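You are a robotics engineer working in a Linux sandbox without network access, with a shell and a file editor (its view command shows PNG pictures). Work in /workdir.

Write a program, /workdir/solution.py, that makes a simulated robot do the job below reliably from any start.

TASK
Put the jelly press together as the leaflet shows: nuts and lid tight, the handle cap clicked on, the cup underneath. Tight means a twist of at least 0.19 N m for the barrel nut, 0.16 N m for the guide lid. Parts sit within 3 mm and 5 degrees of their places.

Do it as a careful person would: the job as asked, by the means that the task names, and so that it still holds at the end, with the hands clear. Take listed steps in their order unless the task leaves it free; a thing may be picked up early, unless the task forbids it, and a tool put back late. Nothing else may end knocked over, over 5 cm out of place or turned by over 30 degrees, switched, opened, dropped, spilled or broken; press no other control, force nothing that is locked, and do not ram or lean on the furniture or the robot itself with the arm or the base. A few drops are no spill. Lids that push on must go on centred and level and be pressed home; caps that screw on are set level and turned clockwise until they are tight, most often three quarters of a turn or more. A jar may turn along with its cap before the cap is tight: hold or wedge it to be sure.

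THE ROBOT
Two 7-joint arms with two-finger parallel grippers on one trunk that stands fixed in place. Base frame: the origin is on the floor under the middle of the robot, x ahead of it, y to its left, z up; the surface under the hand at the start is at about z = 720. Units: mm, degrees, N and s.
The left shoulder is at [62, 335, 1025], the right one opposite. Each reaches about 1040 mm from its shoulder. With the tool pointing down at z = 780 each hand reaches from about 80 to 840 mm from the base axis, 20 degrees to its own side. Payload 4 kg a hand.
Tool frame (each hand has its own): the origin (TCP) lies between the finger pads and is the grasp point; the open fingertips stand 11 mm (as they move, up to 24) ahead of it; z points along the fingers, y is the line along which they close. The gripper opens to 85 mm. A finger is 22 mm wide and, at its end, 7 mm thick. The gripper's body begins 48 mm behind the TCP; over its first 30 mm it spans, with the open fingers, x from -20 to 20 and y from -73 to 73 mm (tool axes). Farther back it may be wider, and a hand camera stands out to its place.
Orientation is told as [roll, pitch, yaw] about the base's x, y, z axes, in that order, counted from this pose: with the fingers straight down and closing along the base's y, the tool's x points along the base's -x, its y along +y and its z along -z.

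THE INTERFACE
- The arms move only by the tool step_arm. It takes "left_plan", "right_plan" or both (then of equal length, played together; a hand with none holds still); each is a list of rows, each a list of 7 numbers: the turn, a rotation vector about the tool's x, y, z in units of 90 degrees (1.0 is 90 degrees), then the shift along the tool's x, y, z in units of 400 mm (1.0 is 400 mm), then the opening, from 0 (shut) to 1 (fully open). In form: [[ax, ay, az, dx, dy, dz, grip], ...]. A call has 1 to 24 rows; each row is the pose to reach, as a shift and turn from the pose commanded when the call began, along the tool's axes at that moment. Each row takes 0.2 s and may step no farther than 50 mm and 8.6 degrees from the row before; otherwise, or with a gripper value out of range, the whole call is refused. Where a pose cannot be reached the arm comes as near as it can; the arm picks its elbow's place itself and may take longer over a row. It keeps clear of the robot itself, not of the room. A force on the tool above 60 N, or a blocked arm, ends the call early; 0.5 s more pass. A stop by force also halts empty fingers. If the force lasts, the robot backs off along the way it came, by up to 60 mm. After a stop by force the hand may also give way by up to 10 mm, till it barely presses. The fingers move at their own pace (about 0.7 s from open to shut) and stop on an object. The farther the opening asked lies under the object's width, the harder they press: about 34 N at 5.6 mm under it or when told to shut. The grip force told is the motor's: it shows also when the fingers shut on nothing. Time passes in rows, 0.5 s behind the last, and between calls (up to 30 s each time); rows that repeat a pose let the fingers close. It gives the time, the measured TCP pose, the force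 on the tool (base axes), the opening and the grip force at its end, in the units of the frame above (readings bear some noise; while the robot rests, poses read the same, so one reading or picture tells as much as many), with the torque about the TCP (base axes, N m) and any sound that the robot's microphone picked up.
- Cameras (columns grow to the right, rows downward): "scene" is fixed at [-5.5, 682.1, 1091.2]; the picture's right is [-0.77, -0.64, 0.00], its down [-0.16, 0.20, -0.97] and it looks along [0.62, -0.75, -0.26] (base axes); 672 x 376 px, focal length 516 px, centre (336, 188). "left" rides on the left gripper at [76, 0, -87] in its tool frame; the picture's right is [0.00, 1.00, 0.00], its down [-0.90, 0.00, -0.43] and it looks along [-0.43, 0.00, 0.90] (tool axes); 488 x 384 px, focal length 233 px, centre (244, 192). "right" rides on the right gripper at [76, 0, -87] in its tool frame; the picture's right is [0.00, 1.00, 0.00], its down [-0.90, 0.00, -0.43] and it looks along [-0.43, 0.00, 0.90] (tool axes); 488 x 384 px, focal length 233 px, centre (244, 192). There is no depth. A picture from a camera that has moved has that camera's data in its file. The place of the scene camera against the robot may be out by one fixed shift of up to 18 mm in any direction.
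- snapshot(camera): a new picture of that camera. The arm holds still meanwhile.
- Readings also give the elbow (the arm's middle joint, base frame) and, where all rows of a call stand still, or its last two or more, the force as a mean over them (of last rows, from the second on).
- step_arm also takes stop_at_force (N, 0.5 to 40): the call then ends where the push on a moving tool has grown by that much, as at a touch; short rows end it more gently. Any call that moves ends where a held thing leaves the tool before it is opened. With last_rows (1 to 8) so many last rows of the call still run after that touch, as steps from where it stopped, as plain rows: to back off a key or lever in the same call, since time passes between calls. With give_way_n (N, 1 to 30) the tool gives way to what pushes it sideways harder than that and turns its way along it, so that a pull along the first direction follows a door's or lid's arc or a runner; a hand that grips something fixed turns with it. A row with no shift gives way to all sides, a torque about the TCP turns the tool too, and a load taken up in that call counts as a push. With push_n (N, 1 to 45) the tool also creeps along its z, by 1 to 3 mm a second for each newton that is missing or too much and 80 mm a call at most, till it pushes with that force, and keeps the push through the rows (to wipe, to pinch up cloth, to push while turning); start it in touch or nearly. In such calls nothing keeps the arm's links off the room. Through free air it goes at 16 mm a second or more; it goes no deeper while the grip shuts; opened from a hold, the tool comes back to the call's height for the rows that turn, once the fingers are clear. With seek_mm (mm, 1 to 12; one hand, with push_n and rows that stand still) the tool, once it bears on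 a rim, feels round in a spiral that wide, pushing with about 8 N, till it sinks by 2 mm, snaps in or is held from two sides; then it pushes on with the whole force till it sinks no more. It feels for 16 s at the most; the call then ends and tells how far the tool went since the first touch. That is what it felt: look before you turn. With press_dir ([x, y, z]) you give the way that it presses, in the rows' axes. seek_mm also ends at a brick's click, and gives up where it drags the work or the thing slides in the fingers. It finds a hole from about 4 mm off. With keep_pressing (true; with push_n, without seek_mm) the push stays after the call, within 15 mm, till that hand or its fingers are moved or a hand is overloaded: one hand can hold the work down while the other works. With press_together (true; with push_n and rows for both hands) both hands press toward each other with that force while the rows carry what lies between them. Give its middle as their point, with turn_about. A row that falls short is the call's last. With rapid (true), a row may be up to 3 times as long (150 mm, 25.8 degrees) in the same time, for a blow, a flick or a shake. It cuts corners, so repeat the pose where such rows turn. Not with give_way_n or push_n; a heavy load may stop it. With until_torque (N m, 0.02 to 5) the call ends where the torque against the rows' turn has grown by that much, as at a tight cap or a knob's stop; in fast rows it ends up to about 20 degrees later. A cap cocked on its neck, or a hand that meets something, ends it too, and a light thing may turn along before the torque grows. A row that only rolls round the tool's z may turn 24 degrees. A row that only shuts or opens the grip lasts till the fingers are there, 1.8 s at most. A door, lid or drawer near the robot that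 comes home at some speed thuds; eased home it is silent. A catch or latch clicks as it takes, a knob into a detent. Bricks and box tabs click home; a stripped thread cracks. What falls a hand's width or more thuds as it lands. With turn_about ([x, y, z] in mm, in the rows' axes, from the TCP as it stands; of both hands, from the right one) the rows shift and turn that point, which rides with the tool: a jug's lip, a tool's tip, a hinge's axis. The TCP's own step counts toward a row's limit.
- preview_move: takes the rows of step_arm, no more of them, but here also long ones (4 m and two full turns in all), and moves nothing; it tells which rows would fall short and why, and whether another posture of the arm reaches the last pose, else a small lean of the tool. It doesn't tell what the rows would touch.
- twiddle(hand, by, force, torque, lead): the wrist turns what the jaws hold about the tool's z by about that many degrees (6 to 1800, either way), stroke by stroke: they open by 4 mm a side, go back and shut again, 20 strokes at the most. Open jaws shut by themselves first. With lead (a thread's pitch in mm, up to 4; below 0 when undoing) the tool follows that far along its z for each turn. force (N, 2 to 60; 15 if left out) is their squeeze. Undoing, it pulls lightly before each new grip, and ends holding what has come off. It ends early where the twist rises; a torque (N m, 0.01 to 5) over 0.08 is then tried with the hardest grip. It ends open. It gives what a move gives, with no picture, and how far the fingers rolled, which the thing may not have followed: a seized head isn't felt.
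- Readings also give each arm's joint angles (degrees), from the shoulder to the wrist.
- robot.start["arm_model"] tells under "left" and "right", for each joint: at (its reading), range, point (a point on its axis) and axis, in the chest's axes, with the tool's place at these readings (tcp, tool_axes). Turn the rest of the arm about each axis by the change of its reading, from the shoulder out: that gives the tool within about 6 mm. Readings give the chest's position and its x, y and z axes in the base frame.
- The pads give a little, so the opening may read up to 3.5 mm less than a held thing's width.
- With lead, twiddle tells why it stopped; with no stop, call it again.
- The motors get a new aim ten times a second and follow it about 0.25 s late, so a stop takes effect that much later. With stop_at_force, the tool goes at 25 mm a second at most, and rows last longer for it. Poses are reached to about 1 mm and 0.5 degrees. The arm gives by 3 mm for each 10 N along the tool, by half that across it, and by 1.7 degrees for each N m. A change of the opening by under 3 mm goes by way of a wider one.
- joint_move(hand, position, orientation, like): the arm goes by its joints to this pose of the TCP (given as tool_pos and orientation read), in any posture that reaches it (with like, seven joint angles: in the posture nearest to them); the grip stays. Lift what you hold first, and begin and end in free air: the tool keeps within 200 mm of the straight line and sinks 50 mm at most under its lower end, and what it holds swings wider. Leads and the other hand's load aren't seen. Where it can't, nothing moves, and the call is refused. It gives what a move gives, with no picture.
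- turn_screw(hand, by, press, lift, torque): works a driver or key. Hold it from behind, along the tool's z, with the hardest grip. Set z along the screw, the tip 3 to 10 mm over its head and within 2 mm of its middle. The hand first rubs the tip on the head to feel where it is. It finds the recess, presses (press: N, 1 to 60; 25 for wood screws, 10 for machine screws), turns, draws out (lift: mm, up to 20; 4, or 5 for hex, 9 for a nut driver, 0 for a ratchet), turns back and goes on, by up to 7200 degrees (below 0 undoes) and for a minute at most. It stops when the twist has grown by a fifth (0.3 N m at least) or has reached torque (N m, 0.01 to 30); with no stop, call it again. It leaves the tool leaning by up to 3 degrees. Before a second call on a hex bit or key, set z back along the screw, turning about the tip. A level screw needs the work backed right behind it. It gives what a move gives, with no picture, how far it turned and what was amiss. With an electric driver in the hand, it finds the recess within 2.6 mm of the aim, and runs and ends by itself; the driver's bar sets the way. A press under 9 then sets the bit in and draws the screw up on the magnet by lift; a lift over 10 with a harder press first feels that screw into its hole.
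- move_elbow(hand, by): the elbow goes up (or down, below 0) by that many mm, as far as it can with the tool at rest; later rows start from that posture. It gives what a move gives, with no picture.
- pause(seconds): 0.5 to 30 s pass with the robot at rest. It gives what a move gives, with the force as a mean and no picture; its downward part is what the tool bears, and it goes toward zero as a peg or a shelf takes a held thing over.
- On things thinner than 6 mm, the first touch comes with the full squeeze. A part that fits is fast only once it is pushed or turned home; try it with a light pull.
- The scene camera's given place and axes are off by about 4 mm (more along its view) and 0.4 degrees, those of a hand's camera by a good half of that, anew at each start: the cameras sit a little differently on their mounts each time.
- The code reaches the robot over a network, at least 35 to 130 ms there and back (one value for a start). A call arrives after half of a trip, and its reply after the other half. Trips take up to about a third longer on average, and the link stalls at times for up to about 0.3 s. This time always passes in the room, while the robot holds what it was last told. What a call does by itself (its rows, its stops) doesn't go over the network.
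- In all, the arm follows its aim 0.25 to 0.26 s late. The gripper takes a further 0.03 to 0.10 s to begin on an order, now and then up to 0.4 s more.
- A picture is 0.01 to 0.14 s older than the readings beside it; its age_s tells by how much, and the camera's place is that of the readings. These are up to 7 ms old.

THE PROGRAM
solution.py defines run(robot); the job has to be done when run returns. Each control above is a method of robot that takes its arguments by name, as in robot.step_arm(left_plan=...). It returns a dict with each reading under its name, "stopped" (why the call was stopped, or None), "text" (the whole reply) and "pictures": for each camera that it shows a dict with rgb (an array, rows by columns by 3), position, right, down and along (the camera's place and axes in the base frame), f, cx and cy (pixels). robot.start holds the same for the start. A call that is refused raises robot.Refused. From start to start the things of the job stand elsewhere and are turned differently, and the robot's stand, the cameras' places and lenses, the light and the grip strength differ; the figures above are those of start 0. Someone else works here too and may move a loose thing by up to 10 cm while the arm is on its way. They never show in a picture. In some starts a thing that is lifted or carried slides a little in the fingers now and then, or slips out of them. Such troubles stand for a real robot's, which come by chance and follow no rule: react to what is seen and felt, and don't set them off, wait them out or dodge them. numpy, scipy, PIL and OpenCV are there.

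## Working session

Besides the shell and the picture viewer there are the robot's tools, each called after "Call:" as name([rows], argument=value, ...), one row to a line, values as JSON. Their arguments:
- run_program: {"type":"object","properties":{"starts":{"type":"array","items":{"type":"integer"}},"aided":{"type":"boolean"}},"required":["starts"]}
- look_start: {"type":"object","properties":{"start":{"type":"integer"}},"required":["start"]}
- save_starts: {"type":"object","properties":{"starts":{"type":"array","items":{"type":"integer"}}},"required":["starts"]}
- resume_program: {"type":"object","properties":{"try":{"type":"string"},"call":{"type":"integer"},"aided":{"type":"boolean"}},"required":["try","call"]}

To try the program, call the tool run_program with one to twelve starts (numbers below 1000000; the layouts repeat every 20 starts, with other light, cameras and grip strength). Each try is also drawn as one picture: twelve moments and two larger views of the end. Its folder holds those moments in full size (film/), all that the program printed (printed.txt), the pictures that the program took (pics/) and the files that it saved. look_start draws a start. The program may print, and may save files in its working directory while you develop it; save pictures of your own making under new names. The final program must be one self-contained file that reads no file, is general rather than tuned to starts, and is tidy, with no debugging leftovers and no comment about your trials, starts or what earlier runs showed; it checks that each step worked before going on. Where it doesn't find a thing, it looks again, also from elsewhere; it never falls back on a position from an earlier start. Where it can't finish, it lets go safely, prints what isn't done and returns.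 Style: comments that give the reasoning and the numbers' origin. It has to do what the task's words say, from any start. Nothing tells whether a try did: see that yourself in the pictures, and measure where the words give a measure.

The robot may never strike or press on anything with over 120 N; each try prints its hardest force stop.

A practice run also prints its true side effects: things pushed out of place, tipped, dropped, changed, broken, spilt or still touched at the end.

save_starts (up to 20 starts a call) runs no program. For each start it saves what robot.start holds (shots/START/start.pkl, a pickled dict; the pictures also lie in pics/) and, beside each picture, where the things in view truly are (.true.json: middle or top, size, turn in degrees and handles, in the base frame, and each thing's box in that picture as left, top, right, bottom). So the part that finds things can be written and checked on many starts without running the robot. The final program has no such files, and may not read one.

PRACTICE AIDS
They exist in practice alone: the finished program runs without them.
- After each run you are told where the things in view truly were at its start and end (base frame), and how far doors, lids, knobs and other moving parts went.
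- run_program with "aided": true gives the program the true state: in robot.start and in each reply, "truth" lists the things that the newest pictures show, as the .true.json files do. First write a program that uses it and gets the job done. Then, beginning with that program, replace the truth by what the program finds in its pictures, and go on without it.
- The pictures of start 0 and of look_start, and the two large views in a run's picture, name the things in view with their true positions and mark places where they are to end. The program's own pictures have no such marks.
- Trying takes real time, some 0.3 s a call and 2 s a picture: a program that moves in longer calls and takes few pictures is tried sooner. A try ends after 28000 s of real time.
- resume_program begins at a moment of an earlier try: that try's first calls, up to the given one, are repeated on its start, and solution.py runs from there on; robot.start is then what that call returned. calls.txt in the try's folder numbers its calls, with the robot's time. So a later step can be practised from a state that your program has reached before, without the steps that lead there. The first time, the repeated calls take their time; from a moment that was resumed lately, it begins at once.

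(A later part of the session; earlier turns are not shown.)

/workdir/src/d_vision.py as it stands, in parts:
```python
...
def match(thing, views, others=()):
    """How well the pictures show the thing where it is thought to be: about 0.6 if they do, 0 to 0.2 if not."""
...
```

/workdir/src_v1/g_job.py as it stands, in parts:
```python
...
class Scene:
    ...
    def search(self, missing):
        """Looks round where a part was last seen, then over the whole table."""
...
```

Call:
run_program(starts=[0,1,2,3,4,5,7,9,11,12,13,28], aided=true)

```text
start 0: the program ran to its end; ended at 885 s after 532 calls; force stops 0; side effects: none; picture: runs/022_start0/film.png
truly, at the start (base frame, mm): press stand middle [500.0, 68.0, 779.0], turned -90.0 degrees; catch cup middle [318.0, -54.0, 741.0], turned -17.0 degrees; press barrel middle [525.0, 244.0, 750.0], turned -3.0 degrees; pierced basket middle [354.0, 228.0, 753.0], turned -80.0 degrees; plunger middle [614.0, 166.0, 784.0], turned 71.0 degrees; handle bar middle [345.0, 103.0, 727.0], turned -81.0 degrees; barrel nut middle [634.0, 40.0, 728.0], turned -12.0 degrees; barrel nut middle [287.0, 45.0, 728.0], turned -151.0 degrees; guide lid middle [565.0, -86.0, 736.0], turned 63.0 degrees; handle cap middle [605.0, 113.0, 728.0], turned 19.0 degrees; address label middle [618.0, 376.0, 795.0], turned -90.0 degrees; red tape gun middle [422.0, 373.0, 749.0], turned 2.0 degrees; label feeder middle [651.0, 376.0, 757.0], turned -90.0 degrees; brown carton right wall middle [447.0, 546.0, 724.0], turned to 2.0 degrees (shut 90.0, open 0.0); brown carton back wall middle [447.0, 576.0, 731.0], turned to 178.0 degrees (shut 90.0, open 0.0); brown carton back top flap middle [572.0,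 576.0, 731.0], turned to 0.0 degrees (shut 90.0, open 0.0)
truly, at the end (base frame, mm): press stand middle [500.0, 68.0, 779.0], turned -90.0 degrees; catch cup middle [464.0, 68.0, 755.0], turned -90.0 degrees; press barrel middle [491.0, 68.0, 822.0], turned -90.0 degrees; plunger middle [491.0, 68.0, 862.0], turned 71.0 degrees; handle bar middle [490.0, 68.0, 910.0], turned -90.0 degrees; barrel nut middle [490.0, 133.0, 830.0], turned -42.0 degrees; barrel nut middle [490.0, 3.0, 830.0], turned -169.0 degrees; guide lid middle [491.0, 68.0, 858.0], turned 76.0 degrees; handle cap middle [491.0, 68.0, 925.0], turned 8.0 degrees; red tape gun middle [422.0, 373.0, 749.0], turned 2.0 degrees; address label middle [618.0, 376.0, 795.0], turned -90.0 degrees; brown carton back top flap middle [572.0, 576.0, 731.0], turned to 0.0 degrees (shut 90.0, open 0.0); label feeder middle [651.0, 376.0, 757.0], turned -90.0 degrees
truly, parts that move: brown carton right wall turns from 90 (shut) to 0 (open) degrees: 2 at the start, 2 to 2 on the way, 2 at the end; brown carton back wall turns from 90 (shut) to 0 (open) degrees: 178 at the start, 178 to 178 on the way, 178 at the end; brown carton back top flap turns from 90 (shut) to 0 (open) degrees: 0 at the start, 0 to 0 on the way, 0 at the end; brown carton right bottom flap turns from 90 (shut) to 0 (open) degrees: -0 at the start, -0 to -0 on the way, -0 at the end; brown carton right top flap turns from 90 (shut) to 0 (open) degrees: -0 at the start, -0 to -0 on the way, -0 at the end; brown carton back bottom flap turns from 90 (shut) to 0 (open) degrees: 0 at the start, 0 to 0 on the way, 0 at the end
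dropped
dropped
The press is put together.

start 1: the program ran to its end; ended at 1065 s after 518 calls; force stops 0; side effects: press basket on the floor; press bar on the floor; picture: runs/022_start1/film.png
truly, at the start (base frame, mm): press stand middle [578.0, 13.0, 779.0], turned -135.0 degrees; catch cup middle [419.0, -51.0, 741.0], turned 130.0 degrees; press barrel middle [728.0, 92.0, 750.0], turned -57.0 degrees; pierced basket middle [543.0, 153.0, 753.0], turned -101.0 degrees; plunger middle [594.0, -163.0, 784.0], turned 75.0 degrees; handle bar middle [488.0, 215.0, 727.0], turned -145.0 degrees; barrel nut middle [602.0, 234.0, 728.0], turned -164.0 degrees; barrel nut middle [402.0, 87.0, 728.0], turned -84.0 degrees; guide lid middle [508.0, -150.0, 736.0], turned 42.0 degrees; handle cap middle [351.0, 44.0, 728.0], turned 104.0 degrees; leaflet middle [775.0, -170.0, 853.0], turned -135.0 degrees; red tape gun middle [739.0, 284.0, 749.0], turned -43.0 degrees
truly, at the end (base frame, mm): press stand middle [578.0, 13.0, 779.0], turned -135.0 degrees; catch cup middle [419.0, -51.0, 741.0], turned 130.0 degrees; press barrel middle [572.0, 21.0, 822.0], turned -134.0 degrees; plunger middle [594.0, -163.0, 784.0], turned 75.0 degrees; handle bar middle [71.0, 678.0, 7.0], turned 171.0 degrees; barrel nut middle [617.0, 66.0, 830.0], turned 157.0 degrees; barrel nut middle [525.0, -26.0, 830.0], turned -110.0 degrees; guide lid middle [508.0, -150.0, 736.0], turned 42.0 degrees; handle cap middle [351.0, 44.0, 728.0], turned 104.0 degrees
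truly, parts that move: brown carton back top flap turns from 90 (shut) to 0 (open) degrees: 0 at the start, 0 to 0 on the way, 0 at the end; brown carton back wall turns from 90 (shut) to 0 (open) degrees: 178 at the start, 178 to 178 on the way, 178 at the end; brown carton right bottom flap turns from 90 (shut) to 0 (open) degrees: -0 at the start, -0 to -0 on the way, -0 at the end; brown carton back bottom flap turns from 90 (shut) to 0 (open) degrees: 0 at the start, 0 to 0 on the way, 0 at the end; brown carton right wall turns from 90 (shut) to 0 (open) degrees: 2 at the start, 2 to 2 on the way, 2 at the end
dropped
the basket cannot be found
the basket cannot be found
the basket cannot be found
the basket cannot be found
the basket cannot be found
Not done: basket, plunger, lid, bar, cap, cup, the last check

start 2: the program ran to its end; ended at 1204 s after 669 calls; force stops 0; side effects: none; picture: runs/022_start2/film.png
truly, at the start (base frame, mm): press stand middle [498.0, 74.0, 779.0], turned -89.0 degrees; catch cup middle [339.0, -88.0, 741.0], turned 26.0 degrees; press barrel middle [541.0, 232.0, 750.0], turned -21.0 degrees; pierced basket middle [318.0, 258.0, 753.0], turned 74.0 degrees; plunger middle [453.0, -137.0, 784.0], turned 152.0 degrees; handle bar middle [302.0, 128.0, 727.0], turned -11.0 degrees; barrel nut middle [477.0, -62.0, 728.0], turned 126.0 degrees; barrel nut middle [328.0, 59.0, 728.0], turned -113.0 degrees; guide lid middle [576.0, -77.0, 736.0], turned -104.0 degrees; handle cap middle [607.0, 114.0, 728.0], turned 149.0 degrees; address label middle [618.0, 376.0, 795.0], turned -90.0 degrees; red tape gun middle [421.0, 373.0, 749.0], turned 2.0 degrees; leaflet middle [747.0, 74.0, 853.0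], turned -91.0 degrees; label feeder middle [651.0, 376.0, 757.0], turned -90.0 degrees
truly, at the end (base frame, mm): press stand middle [498.0, 75.0, 779.0], turned -90.0 degrees; catch cup middle [462.0, 74.0, 755.0], turned -89.0 degrees; press barrel middle [488.0, 74.0, 822.0], turned -89.0 degrees; plunger middle [488.0, 75.0, 862.0], turned -58.0 degrees; handle bar middle [488.0, 75.0, 910.0], turned -90.0 degrees; barrel nut middle [488.0, 9.0, 830.0], turned 105.0 degrees; barrel nut middle [487.0, 139.0, 830.0], turned -111.0 degrees; guide lid middle [488.0, 74.0, 858.0], turned -93.0 degrees; handle cap middle [488.0, 75.0, 925.0], turned 140.0 degrees; red tape gun middle [421.0, 373.0, 749.0], turned 2.0 degrees; address label middle [618.0, 376.0, 795.0], turned -90.0 degrees; brown carton back wall middle [447.0, 576.0, 731.0], turned to 178.0 degrees (shut 90.0, open 0.0); brown carton back bottom flap middle [321.0, 576.0, 731.0], turned to 0.0 degrees (shut 90.0, open 0.0); brown carton back top flap middle [572.0, 576.0, 731.0], turned to 0.0 degrees (shut 90.0, open 0.0); label feeder middle [651.0, 376.0, 757.0], turned -90.0 degrees; brown carton left wall middle [447.0, 746.0, 728.0], turned to 2.0 degrees (shut 90.0, open 0.0)
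truly, parts that move: brown carton right wall turns from 90 (shut) to 0 (open) degrees: 2 at the start, 2 to 2 on the way, 2 at the end; brown carton back wall turns from 90 (shut) to 0 (open) degrees: 178 at the start, 178 to 178 on the way, 178 at the end; brown carton right top flap turns from 90 (shut) to 0 (open) degrees: -0 at the start, -0 to -0 on the way, -0 at the end; brown carton right bottom flap turns from 90 (shut) to 0 (open) degrees: -0 at the start, -0 to -0 on the way, -0 at the end; brown carton back bottom flap turns from 90 (shut) to 0 (open) degrees: 0 at the start, 0 to 0 on the way, 0 at the end; brown carton back top flap turns from 90 (shut) to 0 (open) degrees: 0 at the start, 0 to 0 on the way, 0 at the end; brown carton left wall turns from 90 (shut) to 0 (open) degrees: 2 at the start, 2 to 2 on the way, 2 at the end
dropped
dropped
The press is put together.

start 3: the program ran to its end; ended at 1183 s after 631 calls; force stops 0; side effects: none; picture: runs/022_start3/film.png
truly, at the start (base frame, mm): press stand middle [568.0, 15.0, 779.0], turned 94.0 degrees; catch cup middle [411.0, -147.0, 741.0], turned 78.0 degrees; press barrel middle [547.0, 200.0, 750.0], turned -5.0 degrees; pierced basket middle [366.0, 208.0, 753.0], turned -120.0 degrees; plunger middle [531.0, -146.0, 784.0], turned -110.0 degrees; handle bar middle [372.0, 44.0, 727.0], turned -88.0 degrees; barrel nut middle [420.0, -13.0, 728.0], turned -126.0 degrees; barrel nut middle [445.0, 119.0, 728.0], turned -100.0 degrees; guide lid middle [698.0, -171.0, 736.0], turned -80.0 degrees; handle cap middle [362.0, -54.0, 728.0], turned -137.0 degrees; red tape gun middle [471.0, 323.0, 749.0], turned 2.0 degrees; address label middle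 [668.0, 326.0, 795.0], turned -90.0 degrees; label feeder middle [701.0, 326.0, 757.0], turned -90.0 degrees; brown carton right wall middle [497.0, 496.0, 724.0], turned to 2.0 degrees (shut 90.0, open 0.0); brown carton right top flap middle [618.0, 496.0, 724.0], turned to -0.0 degrees (shut 90.0, open 0.0); brown carton back wall middle [497.0, 526.0, 731.0], turned to 178.0 degrees (shut 90.0, open 0.0)
truly, at the end (base frame, mm): press stand middle [568.0, 16.0, 779.0], turned 95.0 degrees; catch cup middle [603.0, 18.0, 755.0], turned 95.0 degrees; press barrel middle [578.0, 17.0, 822.0], turned -86.0 degrees; plunger middle [578.0, 17.0, 862.0], turned -95.0 degrees; handle bar middle [577.0, 16.0, 910.0], turned -85.0 degrees; barrel nut middle [583.0, -48.0, 830.0], turned -137.0 degrees; barrel nut middle [573.0, 81.0, 830.0], turned -132.0 degrees; guide lid middle [578.0, 17.0, 858.0], turned -56.0 degrees; handle cap middle [578.0, 17.0, 925.0], turned -143.0 degrees; red tape gun middle [471.0, 323.0, 749.0], turned 2.0 degrees; address label middle [668.0, 326.0, 795.0], turned -90.0 degrees; label feeder middle [701.0, 326.0, 757.0], turned -90.0 degrees
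truly, parts that move: brown carton right wall turns from 90 (shut) to 0 (open) degrees: 2 at the start, 2 to 2 on the way, 2 at the end; brown carton right top flap turns from 90 (shut) to 0 (open) degrees: -0 at the start, -0 to -0 on the way, -0 at the end; brown carton back wall turns from 90 (shut) to 0 (open) degrees: 178 at the start, 178 to 178 on the way, 178 at the end; brown carton right bottom flap turns from 90 (shut) to 0 (open) degrees: -0 at the start, -0 to -0 on the way, -0 at the end; brown carton back bottom flap turns from 90 (shut) to 0 (open) degrees: 0 at the start, 0 to 0 on the way, 0 at the end; brown carton back top flap turns from 90 (shut) to 0 (open) degrees: 0 at the start, 0 to 0 on the way, 0 at the end
dropped
the lid is no longer where it was
dropped
The press is put together.

start 4: the program ran to its end; ended at 2387 s after 1620 calls; force stops 0; side effects: press plunger on the floor; picture: runs/022_start4/film.png
truly, at the start (base frame, mm): press stand middle [450.0, 18.0, 779.0], turned -90.0 degrees; catch cup middle [282.0, -120.0, 741.0], turned 91.0 degrees; press barrel middle [489.0, 183.0, 750.0], turned 177.0 degrees; pierced basket middle [278.0, 202.0, 753.0], turned 161.0 degrees; plunger middle [449.0, -110.0, 784.0], turned -29.0 degrees; handle bar middle [289.0, 99.0, 727.0], turned -53.0 degrees; barrel nut middle [257.0, 14.0, 728.0], turned 165.0 degrees; barrel nut middle [302.0, 18.0, 728.0], turned -75.0 degrees; guide lid middle [579.0, -114.0, 736.0], turned 0.0 degrees; handle cap middle [205.0, 31.0, 728.0], turned 53.0 degrees; address label middle [568.0, 326.0, 795.0], turned -90.0 degrees; red tape gun middle [372.0, 323.0, 749.0], turned 2.0 degrees; label feeder middle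 [601.0, 326.0, 757.0], turned -90.0 degrees; leaflet middle [733.0, 27.0, 853.0], turned -89.0 degrees
truly, at the end (base frame, mm): press stand middle [450.0, 18.0, 779.0], turned -90.0 degrees; catch cup middle [282.0, -120.0, 741.0], turned 91.0 degrees; press barrel middle [440.0, 18.0, 822.0], turned 90.0 degrees; pierced basket middle [440.0, 18.0, 828.0], turned 132.0 degrees; plunger middle [441.0, 77.0, 12.0], turned 4.0 degrees; handle bar middle [287.0, 90.0, 727.0], turned -54.0 degrees; barrel nut middle [440.0, -47.0, 830.0], turned 148.0 degrees; barrel nut middle [441.0, 83.0, 830.0], turned -90.0 degrees; guide lid middle [579.0, -114.0, 736.0], turned 0.0 degrees; handle cap middle [205.0, 31.0, 728.0], turned 53.0 degrees; address label middle [568.0, 326.0, 795.0], turned -90.0 degrees; brown carton back wall middle [397.0, 526.0, 731.0], turned to 178.0 degrees (shut 90.0, open 0.0); brown carton right wall middle [397.0, 496.0, 724.0], turned to 2.0 degrees (shut 90.0, open 0.0); brown carton back top flap middle [522.0, 526.0, 731.0], turned to 0.0 degrees (shut 90.0, open 0.0); red tape gun middle [370.0, 332.0, 749.0], turned -7.0 degrees; brown carton back bottom flap middle [272.0, 526.0, 731.0], turned to 0.0 degrees (shut 90.0, open 0.0)
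truly, parts that move: brown carton right top flap turns from 90 (shut) to 0 (open) degrees: -0 at the start, -0 to -0 on the way, -0 at the end; brown carton back top flap turns from 90 (shut) to 0 (open) degrees: 0 at the start, 0 to 0 on the way, 0 at the end; brown carton right wall turns from 90 (shut) to 0 (open) degrees: 2 at the start, 2 to 2 on the way, 2 at the end; brown carton back wall turns from 90 (shut) to 0 (open) degrees: 178 at the start, 178 to 178 on the way, 178 at the end; brown carton right bottom flap turns from 90 (shut) to 0 (open) degrees: -0 at the start, -0 to -0 on the way, -0 at the end; brown carton back bottom flap turns from 90 (shut) to 0 (open) degrees: 0 at the start, 0 to 0 on the way, 0 at the end
dropped
no arm can bring the basket to its place
no arm can bring the basket to its place
dropped
the plunger cannot be found
the plunger cannot be found
the plunger cannot be found
the plunger cannot be found
the plunger cannot be found
Not done: plunger, lid, bar, cap, cup, the last check

start 5: the program ran to its end; ended at 1093 s after 381 calls; force stops 0; side effects: none; picture: runs/022_start5/film.png
truly, at the start (base frame, mm): press stand middle [544.0, 57.0, 779.0], turned 179.0 degrees; catch cup middle [314.0, -35.0, 741.0], turned -4.0 degrees; press barrel middle [575.0, 223.0, 750.0], turned -27.0 degrees; pierced basket middle [378.0, 113.0, 753.0], turned 146.0 degrees; plunger middle [404.0, -54.0, 784.0], turned 56.0 degrees; handle bar middle [284.0, 91.0, 727.0], turned -94.0 degrees; barrel nut middle [355.0, 202.0, 728.0], turned 45.0 degrees; barrel nut middle [437.0, -120.0, 728.0], turned -57.0 degrees; guide lid middle [588.0, -83.0, 736.0], turned 35.0 degrees; handle cap middle [308.0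, 229.0, 728.0], turned -38.0 degrees; red tape gun middle [422.0, 373.0, 749.0], turned 2.0 degrees; address label middle [618.0, 376.0, 795.0], turned -90.0 degrees
truly, at the end (base frame, mm): press stand middle [544.0, 57.0, 779.0], turned 179.0 degrees; catch cup middle [314.0, -35.0, 741.0], turned -4.0 degrees; press barrel middle [542.0, 156.0, 752.0], turned -16.0 degrees; pierced basket middle [378.0, 113.0, 753.0], turned 146.0 degrees; plunger middle [404.0, -54.0, 784.0], turned 56.0 degrees; handle bar middle [284.0, 91.0, 727.0], turned -94.0 degrees; barrel nut middle [355.0, 202.0, 728.0], turned 45.0 degrees; barrel nut middle [437.0, -120.0, 728.0], turned -57.0 degrees; guide lid middle [588.0, -83.0, 736.0], turned 35.0 degrees; handle cap middle [308.0, 229.0, 728.0], turned -38.0 degrees; red tape gun middle [422.0, 373.0, 749.0], turned 2.0 degrees; address label middle [618.0, 376.0, 795.0], turned -90.0 degrees; brown carton right wall middle [447.0, 546.0, 724.0], turned to 2.0 degrees (shut 90.0, open 0.0); brown carton back wall middle [447.0, 576.0, 731.0], turned to 178.0 degrees (shut 90.0, open 0.0); brown carton right bottom flap middle [326.0, 546.0, 724.0], turned to -0.0 degrees (shut 90.0, open 0.0); brown carton back bottom flap middle [322.0, 576.0, 731.0], turned to 0.0 degrees (shut 90.0, open 0.0)
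truly, parts that move: brown carton right wall turns from 90 (shut) to 0 (open) degrees: 2 at the start, 2 to 2 on the way, 2 at the end; brown carton back wall turns from 90 (shut) to 0 (open) degrees: 178 at the start, 178 to 178 on the way, 178 at the end; brown carton right bottom flap turns from 90 (shut) to 0 (open) degrees: -0 at the start, -0 to -0 on the way, -0 at the end; brown carton back bottom flap turns from 90 (shut) to 0 (open) degrees: 0 at the start, 0 to 0 on the way, 0 at the end; brown carton right top flap turns from 90 (shut) to 0 (open) degrees: -0 at the start, -0 to -0 on the way, -0 at the end; brown carton back top flap turns from 90 (shut) to 0 (open) degrees: 0 at the start, 0 to 0 on the way, 0 at the end
dropped
the barrel cannot be found
the barrel cannot be found
the barrel cannot be found
the barrel cannot be found
the barrel cannot be found
Not done: barrel, nut, nut, basket, plunger, lid, bar, cap, cup, the last check

start 7: the program ran to its end; ended at 1013 s after 562 calls; force stops 0; side effects: none; picture: runs/022_start7/film.png
truly, at the start (base frame, mm): press stand middle [500.0, 18.0, 779.0], turned -90.0 degrees; catch cup middle [330.0, -124.0, 741.0], turned 126.0 degrees; press barrel middle [534.0, 182.0, 750.0], turned 154.0 degrees; pierced basket middle [334.0, 170.0, 753.0], turned -30.0 degrees; plunger middle [494.0, -154.0, 784.0], turned 76.0 degrees; handle bar middle [351.0, -7.0, 727.0], turned 25.0 degrees; barrel nut middle [360.0, 79.0, 728.0], turned -25.0 degrees; barrel nut middle [419.0, 185.0, 728.0], turned 60.0 degrees; guide lid middle [576.0, -155.0, 736.0], turned 85.0 degrees; handle cap middle [420.0, -172.0, 728.0], turned -33.0 degrees; address label middle [618.0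, 326.0, 795.0], turned -90.0 degrees; red tape gun middle [421.0, 323.0, 749.0], turned 2.0 degrees; label feeder middle [651.0, 326.0, 757.0], turned -90.0 degrees; leaflet middle [738.0, 31.0, 853.0], turned -93.0 degrees; brown carton right wall middle [447.0, 496.0, 724.0], turned to 2.0 degrees (shut 90.0, open 0.0); brown carton right top flap middle [568.0, 496.0, 724.0], turned to -0.0 degrees (shut 90.0, open 0.0)
truly, at the end (base frame, mm): press stand middle [500.0, 18.0, 779.0], turned -90.0 degrees; catch cup middle [464.0, 17.0, 755.0], turned -90.0 degrees; press barrel middle [490.0, 19.0, 822.0], turned 90.0 degrees; plunger middle [491.0, 18.0, 862.0], turned 89.0 degrees; handle bar middle [490.0, 19.0, 910.0], turned 90.0 degrees; barrel nut middle [490.0, -47.0, 830.0], turned -66.0 degrees; barrel nut middle [490.0, 83.0, 830.0], turned 24.0 degrees; guide lid middle [490.0, 19.0, 858.0], turned 96.0 degrees; handle cap middle [491.0, 18.0, 925.0], turned -23.0 degrees; brown carton back wall middle [447.0, 526.0, 731.0], turned to 178.0 degrees (shut 90.0, open 0.0); red tape gun middle [421.0, 323.0, 749.0], turned 2.0 degrees; address label middle [618.0, 326.0, 795.0], turned -90.0 degrees; brown carton back top flap middle [572.0, 526.0, 731.0], turned to 0.0 degrees (shut 90.0, open 0.0); brown carton left wall middle [447.0, 696.0, 728.0], turned to 2.0 degrees (shut 90.0, open 0.0); label feeder middle [651.0, 326.0, 757.0], turned -90.0 degrees; brown carton left top flap middle [568.0, 696.0, 728.0], turned to 0.0 degrees (shut 90.0, open 0.0)
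truly, parts that move: brown carton right wall turns from 90 (shut) to 0 (open) degrees: 2 at the start, 2 to 2 on the way, 2 at the end; brown carton right top flap turns from 90 (shut) to 0 (open) degrees: -0 at the start, -0 to -0 on the way, -0 at the end; brown carton back wall turns from 90 (shut) to 0 (open) degrees: 178 at the start, 178 to 178 on the way, 178 at the end; brown carton back bottom flap turns from 90 (shut) to 0 (open) degrees: 0 at the start, 0 to 0 on the way, 0 at the end; brown carton right bottom flap turns from 90 (shut) to 0 (open) degrees: -0 at the start, -0 to -0 on the way, -0 at the end; brown carton back top flap turns from 90 (shut) to 0 (open) degrees: 0 at the start, 0 to 0 on the way, 0 at the end; brown carton left wall turns from 90 (shut) to 0 (open) degrees: 2 at the start, 2 to 2 on the way, 2 at the end; brown carton left top flap turns from 90 (shut) to 0 (open) degrees: 0 at the start, 0 to 0 on the way, 0 at the end
dropped
dropped
The press is put together.

start 9: the program ran to its end; ended at 1233 s after 613 calls; force stops 0; side effects: none; picture: runs/022_start9/film.png
truly, at the start (base frame, mm): press stand middle [504.0, 135.0, 779.0], turned -79.0 degrees; catch cup middle [334.0, -18.0, 741.0], turned -128.0 degrees; press barrel middle [474.0, 290.0, 750.0], turned 0.0 degrees; pierced basket middle [316.0, 317.0, 753.0], turned -85.0 degrees; plunger middle [436.0, -23.0, 784.0], turned 164.0 degrees; handle bar middle [361.0, 106.0, 727.0], turned -76.0 degrees; barrel nut middle [630.0, 103.0, 728.0], turned 0.0 degrees; barrel nut middle [320.0, 242.0, 728.0], turned 155.0 degrees; guide lid middle [573.0, -34.0, 736.0], turned -69.0 degrees; handle cap middle [361.0, 190.0, 728.0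], turned 127.0 degrees; red tape gun middle [421.0, 423.0, 749.0], turned 2.0 degrees; address label middle [618.0, 426.0, 795.0], turned -90.0 degrees; label feeder middle [651.0, 426.0, 757.0], turned -90.0 degrees; leaflet middle [769.0, 128.0, 853.0], turned -90.0 degrees; brown carton right wall middle [447.0, 596.0, 724.0], turned to 2.0 degrees (shut 90.0, open 0.0)
truly, at the end (base frame, mm): press stand middle [504.0, 135.0, 779.0], turned -79.0 degrees; catch cup middle [334.0, -18.0, 741.0], turned -128.0 degrees; press barrel middle [494.0, 132.0, 822.0], turned -79.0 degrees; pierced basket middle [494.0, 133.0, 828.0], turned -105.0 degrees; plunger middle [494.0, 133.0, 862.0], turned -175.0 degrees; handle bar middle [361.0, 106.0, 727.0], turned -76.0 degrees; barrel nut middle [482.0, 197.0, 830.0], turned 140.0 degrees; guide lid middle [514.0, 63.0, 835.0], turned -46.0 degrees; handle cap middle [361.0, 190.0, 728.0], turned 127.0 degrees; red tape gun middle [421.0, 423.0, 749.0], turned 2.0 degrees; address label middle [618.0, 426.0, 795.0], turned -90.0 degrees; brown carton right wall middle [447.0, 596.0, 724.0], turned to 2.0 degrees (shut 90.0, open 0.0); brown carton back wall middle [447.0, 626.0, 731.0], turned to 178.0 degrees (shut 90.0, open 0.0); label feeder middle [651.0, 426.0, 757.0], turned -90.0 degrees; brown carton right bottom flap middle [325.0, 596.0, 724.0], turned to -0.0 degrees (shut 90.0, open 0.0); brown carton back bottom flap middle [321.0, 626.0, 731.0], turned to 0.0 degrees (shut 90.0, open 0.0)
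truly, parts that move: brown carton right wall turns from 90 (shut) to 0 (open) degrees: 2 at the start, 2 to 2 on the way, 2 at the end; brown carton back wall turns from 90 (shut) to 0 (open) degrees: 178 at the start, 178 to 178 on the way, 178 at the end; brown carton right top flap turns from 90 (shut) to 0 (open) degrees: -0 at the start, -0 to -0 on the way, -0 at the end; brown carton right bottom flap turns from 90 (shut) to 0 (open) degrees: -0 at the start, -0 to -0 on the way, -0 at the end; brown carton back bottom flap turns from 90 (shut) to 0 (open) degrees: 0 at the start, 0 to 0 on the way, 0 at the end
dropped
dropped
the lid cannot be found
the lid cannot be found
the lid cannot be found
the lid cannot be found
the lid cannot be found
Not done: lid, bar, cap, cup, the last check

start 11: the program ran to its end; ended at 968 s after 508 calls; force stops 0; side effects: none; picture: runs/022_start11/film.png
truly, at the start (base frame, mm): press stand middle [584.0, 99.0, 779.0], turned -90.0 degrees; catch cup middle [436.0, -40.0, 741.0], turned 33.0 degrees; press barrel middle [588.0, -42.0, 750.0], turned -6.0 degrees; pierced basket middle [454.0, 175.0, 753.0], turned 178.0 degrees; plunger middle [733.0, -15.0, 784.0], turned 27.0 degrees; handle bar middle [558.0, 267.0, 727.0], turned 9.0 degrees; barrel nut middle [397.0, 139.0, 728.0], turned -67.0 degrees; barrel nut middle [644.0, 304.0, 728.0], turned 174.0 degrees; guide lid middle [668.0, 234.0, 736.0], turned -96.0 degrees; handle cap middle [477.0, 238.0, 728.0], turned -141.0 degrees; red tape gun middle [522.0, 423.0, 749.0], turned 2.0 degrees; address label middle [718.0, 426.0, 795.0], turned -90.0 degrees; label feeder middle [751.0, 426.0, 757.0], turned -90.0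 degrees
truly, at the end (base frame, mm): press stand middle [584.0, 99.0, 779.0], turned -90.0 degrees; catch cup middle [436.0, -40.0, 741.0], turned 33.0 degrees; press barrel middle [574.0, 99.0, 822.0], turned -90.0 degrees; plunger middle [574.0, 99.0, 862.0], turned 40.0 degrees; handle bar middle [548.0, 132.0, 826.0], turned 8.0 degrees; barrel nut middle [574.0, 34.0, 830.0], turned -109.0 degrees; barrel nut middle [574.0, 164.0, 830.0], turned 142.0 degrees; guide lid middle [574.0, 99.0, 858.0], turned -109.0 degrees; handle cap middle [477.0, 238.0, 728.0], turned -141.0 degrees; red tape gun middle [522.0, 423.0, 749.0], turned 2.0 degrees; address label middle [718.0, 426.0, 795.0], turned -90.0 degrees; brown carton back top flap middle [672.0, 626.0, 731.0], turned to 0.0 degrees (shut 90.0, open 0.0)
truly, parts that move: brown carton right bottom flap turns from 90 (shut) to 0 (open) degrees: -0 at the start, -0 to -0 on the way, -0 at the end; brown carton back bottom flap turns from 90 (shut) to 0 (open) degrees: 0 at the start, 0 to 0 on the way, 0 at the end; brown carton right wall turns from 90 (shut) to 0 (open) degrees: 2 at the start, 2 to 2 on the way, 2 at the end; brown carton back wall turns from 90 (shut) to 0 (open) degrees: 178 at the start, 178 to 178 on the way, 178 at the end; brown carton right top flap turns from 90 (shut) to 0 (open) degrees: -0 at the start, -0 to -0 on the way, -0 at the end; brown carton back top flap turns from 90 (shut) to 0 (open) degrees: 0 at the start, 0 to 0 on the way, 0 at the end
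dropped
dropped
no arm can bring the bar to its place
no arm can bring the bar to its place
no arm can bring the bar to its place
no arm can bring the bar to its place
no arm can bring the bar to its place
Not done: bar, cap, cup, the last check

start 12: the program ran to its end; ended at 1459 s after 742 calls; force stops 0; side effects: press bar on the floor; picture: runs/022_start12/film.png
truly, at the start (base frame, mm): press stand middle [638.0, 119.0, 779.0], turned -83.0 degrees; catch cup middle [479.0, -29.0, 741.0], turned -86.0 degrees; press barrel middle [645.0, 295.0, 750.0], turned -9.0 degrees; pierced basket middle [470.0, 170.0, 753.0], turned 145.0 degrees; plunger middle [392.0, 175.0, 784.0], turned -39.0 degrees; handle bar middle [404.0, 80.0, 727.0], turned 29.0 degrees; barrel nut middle [455.0, 295.0, 728.0], turned -136.0 degrees; barrel nut middle [480.0, 91.0, 728.0], turned 16.0 degrees; guide lid middle [635.0, -50.0, 736.0], turned -173.0 degrees; handle cap middle [435.0, 248.0, 728.0], turned 19.0 degrees; red tape gun middle [522.0, 423.0, 749.0], turned 2.0 degrees; address label middle [718.0, 426.0, 795.0], turned -90.0 degrees; brown carton right bottom flap middle [426.0, 596.0, 724.0], turned to -0.0 degrees (shut 90.0, open 0.0); brown carton right wall middle [547.0, 596.0, 724.0], turned to 2.0 degrees (shut 90.0, open 0.0); label feeder middle [751.0, 426.0, 757.0], turned -90.0 degrees; brown carton back bottom flap middle [422.0, 626.0, 731.0], turned to 0.0 degrees (shut 90.0, open 0.0)
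truly, at the end (base frame, mm): press stand middle [638.0, 119.0, 779.0], turned -83.0 degrees; catch cup middle [479.0, -29.0, 741.0], turned -86.0 degrees; press barrel middle [628.0, 117.0, 822.0], turned -83.0 degrees; plunger middle [628.0, 118.0, 862.0], turned -42.0 degrees; handle bar middle [191.0, 209.0, 7.0], turned -97.0 degrees; barrel nut middle [636.0, 53.0, 830.0], turned 174.0 degrees; barrel nut middle [620.0, 182.0, 830.0], turned 10.0 degrees; guide lid middle [628.0, 117.0, 858.0], turned -154.0 degrees; handle cap middle [435.0, 248.0, 728.0], turned 19.0 degrees; red tape gun middle [521.0, 424.0, 749.0], turned 1.0 degrees; address label middle [718.0, 426.0, 795.0], turned -90.0 degrees; brown carton back top flap middle [672.0, 626.0, 731.0], turned to 0.0 degrees (shut 90.0, open 0.0)
truly, parts that move: brown carton right bottom flap turns from 90 (shut) to 0 (open) degrees: -0 at the start, -0 to -0 on the way, -0 at the end; brown carton right wall turns from 90 (shut) to 0 (open) degrees: 2 at the start, 2 to 2 on the way, 2 at the end; brown carton back bottom flap turns from 90 (shut) to 0 (open) degrees: 0 at the start, 0 to 0 on the way, 0 at the end; brown carton back wall turns from 90 (shut) to 0 (open) degrees: 178 at the start, 178 to 178 on the way, 178 at the end; brown carton right top flap turns from 90 (shut) to 0 (open) degrees: -0 at the start, -0 to -0 on the way, -0 at the end; brown carton back top flap turns from 90 (shut) to 0 (open) degrees: 0 at the start, 0 to 0 on the way, 0 at the end
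carrying the basket: stopped in row 9 (left hand): the held thing left the tool; the commanded pose is now the measured one
dropped
the bar cannot be found
the bar cannot be found
the bar cannot be found
the bar cannot be found
the bar cannot be found
Not done: bar, cap, cup, the last check

start 13: the program ran to its end; ended at 751 s after 299 calls; force stops 0; side effects: none; picture: runs/022_start13/film.png
truly, at the start (base frame, mm): press stand middle [628.0, 129.0, 779.0], turned -88.0 degrees; catch cup middle [469.0, -30.0, 741.0], turned -90.0 degrees; press barrel middle [641.0, 297.0, 750.0], turned 1.0 degrees; pierced basket middle [435.0, 310.0, 753.0], turned -167.0 degrees; plunger middle [503.0, 49.0, 784.0], turned -67.0 degrees; handle bar middle [416.0, 65.0, 727.0], turned 95.0 degrees; barrel nut middle [504.0, 304.0, 728.0], turned -34.0 degrees; barrel nut middle [616.0, -48.0, 728.0], turned 112.0 degrees; guide lid middle [700.0, -15.0, 736.0], turned -178.0 degrees; handle cap middle [505.0, 150.0, 728.0], turned -88.0 degrees; red tape gun middle [522.0, 423.0, 749.0], turned 2.0 degrees; address label middle [718.0, 426.0, 795.0], turned -90.0 degrees; label feeder middle [751.0, 426.0, 757.0], turned -90.0 degrees; brown carton right bottom flap middle [426.0, 596.0, 724.0], turned to -0.0 degrees (shut 90.0, open 0.0); brown carton right wall middle [547.0, 596.0, 724.0], turned to 2.0 degrees (shut 90.0, open 0.0); brown carton back wall middle [547.0, 626.0, 731.0], turned to 178.0 degrees (shut 90.0, open 0.0)
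truly, at the end (base frame, mm): press stand middle [628.0, 129.0, 779.0], turned -88.0 degrees; catch cup middle [469.0, -30.0, 741.0], turned -90.0 degrees; press barrel middle [712.0, 329.0, 758.0], turned -2.0 degrees; pierced basket middle [435.0, 310.0, 753.0], turned -167.0 degrees; plunger middle [503.0, 49.0, 784.0], turned -67.0 degrees; handle bar middle [416.0, 65.0, 727.0], turned 95.0 degrees; barrel nut middle [504.0, 304.0, 728.0], turned -34.0 degrees; barrel nut middle [616.0, -48.0, 728.0], turned 112.0 degrees; guide lid middle [700.0, -15.0, 736.0], turned -178.0 degrees; handle cap middle [505.0, 150.0, 728.0], turned -88.0 degrees; red tape gun middle [522.0, 423.0, 749.0], turned 2.0 degrees; brown carton right bottom flap middle [426.0, 596.0, 724.0], turned to -0.0 degrees (shut 90.0, open 0.0); brown carton back bottom flap middle [422.0, 626.0, 731.0], turned to 0.0 degrees (shut 90.0, open 0.0); brown carton right wall middle [547.0, 596.0, 724.0], turned to 2.0 degrees (shut 90.0, open 0.0); brown carton back wall middle [547.0, 626.0, 731.0], turned to 178.0 degrees (shut 90.0, open 0.0); address label middle [718.0, 426.0, 795.0], turned -90.0 degrees
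truly, parts that move: brown carton right bottom flap turns from 90 (shut) to 0 (open) degrees: -0 at the start, -0 to -0 on the way, -0 at the end; brown carton right wall turns from 90 (shut) to 0 (open) degrees: 2 at the start, 2 to 2 on the way, 2 at the end; brown carton back wall turns from 90 (shut) to 0 (open) degrees: 178 at the start, 178 to 178 on the way, 178 at the end; brown carton back bottom flap turns from 90 (shut) to 0 (open) degrees: 0 at the start, 0 to 0 on the way, 0 at the end; brown carton right top flap turns from 90 (shut) to 0 (open) degrees: -0 at the start, -0 to -0 on the way, -0 at the end
dropped
the barrel cannot be found
the barrel cannot be found
the barrel cannot be found
the barrel cannot be found
the barrel cannot be found
Not done: barrel, nut, nut, basket, plunger, lid, bar, cap, cup, the last check

start 28: the program ran to its end; ended at 1046 s after 583 calls; force stops 0; side effects: none; picture: runs/022_start28/film.png
truly, at the start (base frame, mm): press stand middle [450.0, 68.0, 779.0], turned -90.0 degrees; catch cup middle [296.0, -53.0, 741.0], turned 153.0 degrees; press barrel middle [514.0, 214.0, 750.0], turned 6.0 degrees; pierced basket middle [353.0, 238.0, 753.0], turned -129.0 degrees; plunger middle [384.0, -107.0, 784.0], turned -11.0 degrees; handle bar middle [218.0, -26.0, 727.0], turned -92.0 degrees; barrel nut middle [259.0, 152.0, 728.0], turned -61.0 degrees; barrel nut middle [566.0, -38.0, 728.0], turned 127.0 degrees; guide lid middle [489.0, -87.0, 736.0], turned -162.0 degrees; handle cap middle [329.0, 81.0, 728.0], turned 101.0 degrees; address label middle [568.0, 376.0, 795.0], turned -90.0 degrees; label feeder middle [601.0, 376.0, 757.0], turned -90.0 degrees; red tape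 gun middle [371.0, 373.0, 749.0], turned 2.0 degrees; brown carton right top flap middle [518.0, 546.0, 724.0], turned to -0.0 degrees (shut 90.0, open 0.0); brown carton back top flap middle [522.0, 576.0, 731.0], turned to 0.0 degrees (shut 90.0, open 0.0); leaflet middle [719.0, 82.0, 853.0], turned -92.0 degrees
truly, at the end (base frame, mm): press stand middle [450.0, 68.0, 779.0], turned -90.0 degrees; catch cup middle [414.0, 68.0, 755.0], turned -90.0 degrees; press barrel middle [439.0, 68.0, 822.0], turned -90.0 degrees; pierced basket middle [440.0, 68.0, 828.0], turned -136.0 degrees; plunger middle [440.0, 68.0, 862.0], turned -2.0 degrees; handle bar middle [440.0, 68.0, 910.0], turned -90.0 degrees; barrel nut middle [440.0, 133.0, 830.0], turned -91.0 degrees; barrel nut middle [439.0, 3.0, 830.0], turned 111.0 degrees; guide lid middle [439.0, 68.0, 858.0], turned -122.0 degrees; handle cap middle [440.0, 68.0, 925.0], turned 88.0 degrees; address label middle [568.0, 376.0, 795.0], turned -90.0 degrees; red tape gun middle [371.0, 373.0, 749.0], turned 2.0 degrees; brown carton back wall middle [397.0, 576.0, 731.0], turned to 178.0 degrees (shut 90.0, open 0.0); brown carton back top flap middle [522.0, 576.0, 731.0], turned to 0.0 degrees (shut 90.0, open 0.0); label feeder middle [601.0, 376.0, 757.0], turned -90.0 degrees; brown carton left top flap middle [518.0, 746.0, 728.0], turned to 0.0 degrees (shut 90.0, open 0.0)
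truly, parts that move: brown carton right top flap turns from 90 (shut) to 0 (open) degrees: -0 at the start, -0 to -0 on the way, -0 at the end; brown carton back top flap turns from 90 (shut) to 0 (open) degrees: 0 at the start, 0 to 0 on the way, 0 at the end; brown carton right wall turns from 90 (shut) to 0 (open) degrees: 2 at the start, 2 to 2 on the way, 2 at the end; brown carton back wall turns from 90 (shut) to 0 (open) degrees: 178 at the start, 178 to 178 on the way, 178 at the end; brown carton left top flap turns from 90 (shut) to 0 (open) degrees: 0 at the start, 0 to 0 on the way, 0 at the end; brown carton right bottom flap turns from 90 (shut) to 0 (open) degrees: -0 at the start, -0 to -0 on the way, -0 at the end
dropped
dropped
The press is put together.
```

```bash
cd /workdir && cat > tools/lg.py <<'EOF'
import sys,re
# prints the log without the routine lines
d=sys.argv[1]; a=float(sys.argv[2]) if len(sys.argv)>2 else 0; b=float(sys.argv[3]) if len(sys.argv)>3 else 1e9
pic=None
for l in open(f'/workdir/runs/{d}/log.txt'):
    m=re.match(r'\s*(\d+) ',l)
    if not m: print(l[:200].rstrip()); continue
    t=float(m.group(1))
    p=re.search(r' pic (\d+)',l)
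    if p: pic=p.group(1); continue
    if not a<=t<=b or re.search(r'stroke|twiddle|votes|HEARD|SHORT|  stand|  hold|preview',l) and 'all' not in sys.argv: continue
    l=re.sub(r"\[\('left'.*",'',l); l=re.sub(r'(pitch -?\d+) \[.*',r'\1',l); l=re.sub(r'stopped in row.*: the force.*','stop',l); l=re.sub(r' +',' ',l)
    print(f'p{pic}',l[:190].rstrip())
EOF
for s in 1 12; do echo == $s; python3 tools/lg.py 022_start$s | grep -A12 -m2 -E "DROP|TROUBLE" | head -50; done; grep -h HEARD runs/022_start1/log.txt runs/022_start12/log.txt runs/022_start4/log.txt | cut -c1-150
```

```text
== 1
p25  492 DROP basket 9 of 12 from [ -7. -11. 148.]
p25  492 TROUBLE dropped
p28  507 gone bar -0.0 err[ 416.9 -463.7 720. ] yaw43.9
p28  507 seated basket 0.29 like 0.0 [-0. 0.1 74.3] 0.0 err[-153.9 -904.8 805.8] tilt90
p32  547 stand [0.58, 0.37, 0.58, 0.31] [571.08913127 19.29511246 720. ] -135.0427913726017
p40  597 stand 0.67 err[ 0.3 -0.5 0.5] yaw0.1 [array([-2.71, 0.44, -0.77, -0.09, 0.28, 0.09]), array([-0.39, 1.99, -4.16, 0.15, 0.14, -0.26])]
p40  597 seated basket 0.4 like 0.0 [-0.3 0. 73.1] 0.0 err[-153.6 -904.2 804.6] tilt90
p40  597 TROUBLE the basket cannot be found
p43  636 seated basket 0.04 like 0.0 [ 0. -0. 74.5] -0.0 err[-153.8 -904.4 806. ] tilt90
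p47  675 stand [0.58, 0.37, 0.58, 0.29] [571.32964435 19.72516097 720. ] -134.95446518654498
p55  724 stand 0.68 err[ 0.1 -0.5 0.5] yaw0.0 [array([-2.49, 0.08, -0.85, -0.16, 0.24, 0.23]), array([-0.31, 1.99, -4.13, 0.18, 0.07, -0.2 ])]
p55  724 seated basket 0.39 like 0.0 [-0.3 -0.1 73.2] 0.0 err[-153.8 -904.1 804.7] tilt90
p55  724 TROUBLE the basket cannot be found
p59  780 stand [0.58, 0.37, 0.58, 0.3] [570.96331153 19.46677803 720. ] -134.99035112015812
== 12
p25  492 TROUBLE carrying the basket: stopped in row 9 (left hand): the held thing left the tool; the commanded pose is now the measured one
p28  508 seated basket 0.4 like 0.01 [ 0.3 0.1 74.5] 0.0 err[ 232.3 -235.9 87. ] tilt90
p28  508 found basket 0.68 [417. 378. 741.] axis [-0.63 -0.77 0. ] err[ 0.1 -0.6 0. ] tilt90 next [(0.64, [0.6, 0.8, 0.0])]
p32  533 found basket 0.54 [418. 379. 741.] axis [-0.63 -0.77 0. ] err[0.4 0.4 0. ] tilt90 next [(0.46, [0.6, 0.8, 0.0])]
p32  540 basket right at [418. 379. 741.] yaw -129 to 111 pitch 37
p33  552 sees basket 0.56 [-0.5 -0.3 0. ] err[-0.2 0.1 0. ] tilt90
p34  563 sees basket 0.49 [1.8 0.8 0. ] err[1.4 1.1 0. ] tilt90
p34  565 grip 42.8 42.6 [30.7 -0. 34.9]
p34  580 lowered basket short -1.9 xy [0.3 0.1] [-0.4 -0.5 -0.6]
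p38  615 found basket 0.86 [482. 168. 787.] axis [-0. -0. -1.] err[ 85.8 -185. 12.8] tilt90 next [(0.62, [0.0, 0.0, 1.0])]
p38  615 basket left at [482. 168. 787.] yaw -91 to -91 pitch 45
p39  623 sees basket 0.55 [0.6 0.1 0. ] err[ 86.4 -184.9 12.8] tilt90
p40  634 sees basket 0.29 [ 0.1 -0.2 0. ] err[ 86.5 -185.1 12.8] tilt90
--
p64  917 DROP bar 14 of 17 from [ 1. -14. 223.]
p64  917 TROUBLE dropped
p67  938 seated bar 0.07 like 0.02 [ 0. -0. 183.] 166.7 err[437.1 -91.6 903. ] yaw1.0
p71  977 stand [0.55, 0.35, 0.29, 0.19] [628.0187617 117.67445303 720. ] -82.80838058627188
p79  1030 stand 0.67 err[-0.2 -0.3 0.5] yaw0.1 [array([ 0.74, 0.03, 0.32, -0.08, 0.07, -0.12]), array([-0.48, 0.17, -3.47, -0.02, -0.05, 0.03])]
p79  1030 seated bar 0.04 like 0.05 [ 0.2 0.1 182.8] -0.8 err[436.9 -91.8 902.8] yaw13.3
p79  1030 TROUBLE the bar cannot be found
p83  1078 stand [0.54, 0.35, 0.2, 0.27] [627.91003198 117.17416341 720. ] -82.92926402773244
p91  1130 stand 0.67 err[-0.2 -0.3 0.5] yaw0.1 [array([ 0.66, -0.28, 0.43, -0.13, 0.1 , -0.1 ]), array([-0.63, 0.74, -3.08, 0.11, 0. , 0.05])]
p91  1130 seated bar 0.03 like 0.05 [ 0. 0.1 182.9] -0.6 err[436.9 -91.6 902.9] yaw13.6
p91  1130 TROUBLE the bar cannot be found
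p95  1180 stand [0.54, 0.34, 0.28, 0.21] [627.35149491 117.70003451 720. ] -83.02922006306795
p103  1234 stand 0.66 err[-0.1 -0.4 0.5] yaw0.1 [array([ 0.38, -0.04, 0.37, -0.13, 0.1 , -0.14]), array([-0.08, 0.44, -2.9 , 0.02, -0.06, 0.03])]
  491   HEARD thud, thud
  492   HEARD thud
  916   HEARD thud, thud, thud
 1790   HEARD thud, thud, thud
```

```bash
cd /workdir && python3 tools/lg.py 022_start4 300 1500 | head -90
```

```text
p20  304 sees nut 0.72 [0.1 0.1 0. ] err[0.2 0.5 0. ]
p21  314 sees nut 0.65 [ 0.5 -0.2 0. ] err[0.8 0.4 0. ]
p21  316 grip 24.6 23.2 [ 0.3 0. 27.2]
p22  324 lowered nut short 10.2 xy [0.5 0. ] [-0.6 -0.1 -0.4] stop
p22  326 press 7 {'give_way_n': 1} [-0.6 2.7 7.6] None {'stopped': None, 'time': 326.5}
p22  326 pushed 0.1
p23  331 seated nut 0.43 like 0.84 [ 64.8 -0. 107.8] -0.0 err[-0.1 0.1 -0.2]
p23  475 basket right at [278. 202. 720.] yaw -165 to 165 pitch 0
p24  485 sees basket 0.75 [0.6 0.3 0. ] err[0.5 0.4 0.5]
p25  492 sees basket 0.76 [-0.1 -0.8 0. ] err[ 0.4 -0.4 0.5]
p25  493 grip 42.5 22.1 [ 0.1 0. 74.8]
p25  499 DROP basket 13 of 15 from [ 0. 0. 148.]
p25  499 TROUBLE dropped
p28  518 seated basket 0.47 like 0.0 [-0. -0.1 74.5] -0.0 err[ 230.9 -221.1 87. ] tilt91
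p28  518 found basket 0.69 [235. 218. 741.] axis [-0.75 0.66 0. ] err[1.1 0.7 0. ] tilt91 next [(0.56, [0.8, -0.7, 0.0])]
p32  540 found basket 0.52 [236. 218. 741.] axis [-0.78 0.63 0. ] err[0.5 0. 0. ] tilt91 next [(0.47, [0.8, -0.6, 0.0])]
p32  564 aside bar left [286. 90. 730.] 126
p32  564 bar left at [289. 99. 720.] yaw 126 to 126 pitch 0
p33  572 sees bar 0.64 [ 0.3 -0. 0. ] err[-0. 0. 0.] yaw-0.5
p34  583 sees bar 0.71 [-0.5 -0.3 0. ] err[-0.5 -0.3 0. ] yaw-0.6
p34  584 grip 17.9 23.1 [ 0.6 0. 27.5]
p34  590 lowered bar short 0.3 xy [ 0.6 -0.3] [-0.2 0.7 0.5] stop
p34  600 aside basket right [331. 178. 751.] -129
p34  600 basket right at [236. 218. 741.] yaw 141 to 141 pitch 0
p35  616 sees basket 0.56 [ 1.3 -0.5 0. ] err[ 2. -0.3 0. ] tilt91
p36  625 sees basket 0.54 [-0.2 0.5 0. ] err[1.7 0.2 0. ] tilt91
p36  627 grip 42.7 22.5 [35.9 0. 11.5]
p36  637 lowered basket short 0.4 xy [0.8 0.3] [-0.9 -0.6 -0.1] stop
p40  662 found basket 0.6 [331. 179. 741.] axis [-0.78 0.63 0. ] err[0.3 0.5 0. ] tilt90 next [(0.46, [0.8, -0.6, 0.0])]
p40  662 aside basket right [331. 178. 751.] -129
p40  662 basket right at [331. 179. 741.] yaw 141 to 141 pitch 0
p41  675 sees basket 0.56 [ 1.2 -0.6 0. ] err[ 1.4 -0.2 0. ] tilt90
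p42  685 sees basket 0.54 [-0.9 -0.2 0. ] err[ 0.5 -0.4 0. ] tilt90
p42  687 grip 42.7 22.5 [35. -0. 11.3]
p42  695 lowered basket short -0.0 xy [0.4 0.8] [ 1.5 -0.2 0.3] stop
p46  720 found basket 0.61 [330. 179. 741.] axis [-0.78 0.63 0. ] err[ 0.9 -0.7 0. ] tilt90 next [(0.48, [0.8, -0.6, 0.0])]
p46  720 aside basket right [331. 178. 751.] -129
p46  720 basket right at [330. 179. 741.] yaw 141 to 141 pitch 0
p47  733 sees basket 0.54 [ 0.7 -0.2 0. ] err[ 1.4 -1. 0. ] tilt90
p48  743 sees basket 0.53 [-0.4 0.2 0. ] err[ 1. -0.8 0. ] tilt90
p48  745 grip 43.0 22.3 [34.9 -0. 12.7]
p48  752 lowered basket short -0.8 xy [0.1 0.2] [-0.4 0.1 -0.5] stop
p52  777 found basket 0.61 [331. 179. 741.] axis [-0.78 0.63 0. ] err[ 0.8 -0. 0. ] tilt90 next [(0.47, [0.8, -0.6, 0.0])]
p52  777 aside basket right [331. 178. 751.] -129
p52  777 basket right at [331. 179. 741.] yaw 141 to 141 pitch 0
p53  789 sees basket 0.56 [ 0.4 -0.7 0. ] err[ 1.2 -0.7 0. ] tilt90
p54  800 sees basket 0.55 [-0.1 -0.2 0. ] err[ 1.1 -1. 0. ] tilt90
p54  801 grip 42.8 22.6 [36. 0. 11.2]
p54  809 lowered basket short 0.1 xy [-0.5 -0.4] [ 1.4 -0.6 1.7]
p58  835 found basket 0.62 [330. 178. 741.] axis [-0.77 0.64 0. ] err[0.5 0.1 0. ] tilt90 next [(0.47, [0.8, -0.6, 0.0])]
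p58  835 aside basket right [330. 178. 751.] -130
p58  835 basket right at [330. 178. 741.] yaw 140 to 140 pitch 0
p59  847 sees basket 0.58 [ 0.9 -0.7 0. ] err[ 1.4 -0.7 0. ] tilt90
p60  857 sees basket 0.57 [0.1 0.5 0. ] err[ 1.3 -0.4 0. ] tilt90
p60  859 grip 42.7 22.2 [36.7 0. 11.7]
p60  868 lowered basket short 0.6 xy [-0.3 -0.6] [ 0.7 -0.2 0.2] stop
p64  894 found basket 0.63 [329. 178. 741.] axis [-0.76 0.65 0. ] err[ 0.8 -0.5 0. ] tilt90 next [(0.48, [0.8, -0.6, 0.0])]
p64  894 aside basket right [330. 178. 751.] -130
p64  894 basket right at [329. 178. 741.] yaw 140 to 140 pitch 0
p65  905 sees basket 0.56 [ 1.2 -0.3 0. ] err[ 1.8 -1. 0. ] tilt90
p66  914 sees basket 0.59 [-0.7 -0.3 0. ] err[ 1.3 -1.2 0. ] tilt90
p66  916 grip 42.8 22.5 [36.3 -0. 12.5]
p66  922 lowered basket short 0.0 xy [-0.2 0.8] [ 0.1 -0.2 2.1]
p70  948 found basket 0.62 [330. 179. 741.] axis [-0.76 0.65 0. ] err[ 1. -0.2 0. ] tilt90 next [(0.46, [0.8, -0.6, 0.0])]
p70  948 TROUBLE no arm can bring the basket to its place
p70  948 aside basket right [330. 178. 751.] -130
p70  948 basket right at [330. 179. 741.] yaw 140 to 140 pitch 0
p71  960 sees basket 0.56 [ 0.8 -0.2 0. ] err[ 1.7 -0.4 0. ] tilt90
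p72  969 sees basket 0.57 [0.2 0.2 0. ] err[ 1.7 -0.5 0. ] tilt90
p72  970 grip 42.8 21.9 [36.2 -0. 11.2]
p72  976 lowered basket short -0.1 xy [0. 0.6] [ 0.2 -0.4 1.4]
p76  1002 found basket 0.63 [329. 178. 741.] axis [-0.76 0.65 0. ] err[0.1 0.2 0. ] tilt90 next [(0.48, [0.8, -0.7, 0.0])]
p76  1002 aside basket right [330. 178. 751.] -131
p76  1002 basket right at [329. 178. 741.] yaw 139 to 139 pitch 0
p77  1014 sees basket 0.56 [ 1. -0.2 0. ] err[ 0.9 -0.2 0. ] tilt90
p78  1024 sees basket 0.57 [-0.2 -0.5 0. ] err[ 0.9 -0.5 0. ] tilt90
p78  1026 grip 42.8 22.9 [36.8 0. 11.9]
p78  1032 lowered basket short 0.4 xy [ 0.3 -0.1] [ 0.1 -0.3 0.6] stop
p82  1058 found basket 0.61 [329. 179. 741.] axis [-0.75 0.66 0. ] err[-0.1 0. 0. ] tilt90 next [(0.45, [0.7, -0.7, 0.0])]
p82  1058 aside basket right [330. 177. 751.] -131
p82  1058 basket right at [329. 179. 741.] yaw 139 to 139 pitch 0
p83  1070 sees basket 0.57 [ 1.1 -0.3 0. ] err[ 0.8 -0.4 0. ] tilt90
p84  1080 sees basket 0.56 [-0.1 0.3 0. ] err[ 0.5 -0.5 0. ] tilt90
p84  1082 grip 42.6 23.2 [36.1 0. 11.3]
p84  1089 lowered basket short 0.0 xy [-0.3 0.8] [-0.1 -0.8 0.2] stop
p88  1115 found basket 0.64 [328. 179. 741.] axis [-0.74 0.67 0. ] err[ 0.5 -0.7 0. ] tilt90 next [(0.44, [0.7, -0.7, 0.0])]
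p88  1115 aside basket right [329. 177. 751.] -132
p88  1115 basket right at [328. 179. 741.] yaw 138 to 138 pitch 0
p89  1127 sees basket 0.56 [ 0.9 -0.4 0. ] err[ 1.3 -1.2 0. ] tilt90
p90  1137 sees basket 0.58 [-0.3 0.3 0. ] err[ 0.6 -1.3 0. ] tilt90Exception ignored on flushing sys.stdout:
BrokenPipeError: [Errno 32] Broken pipe
```

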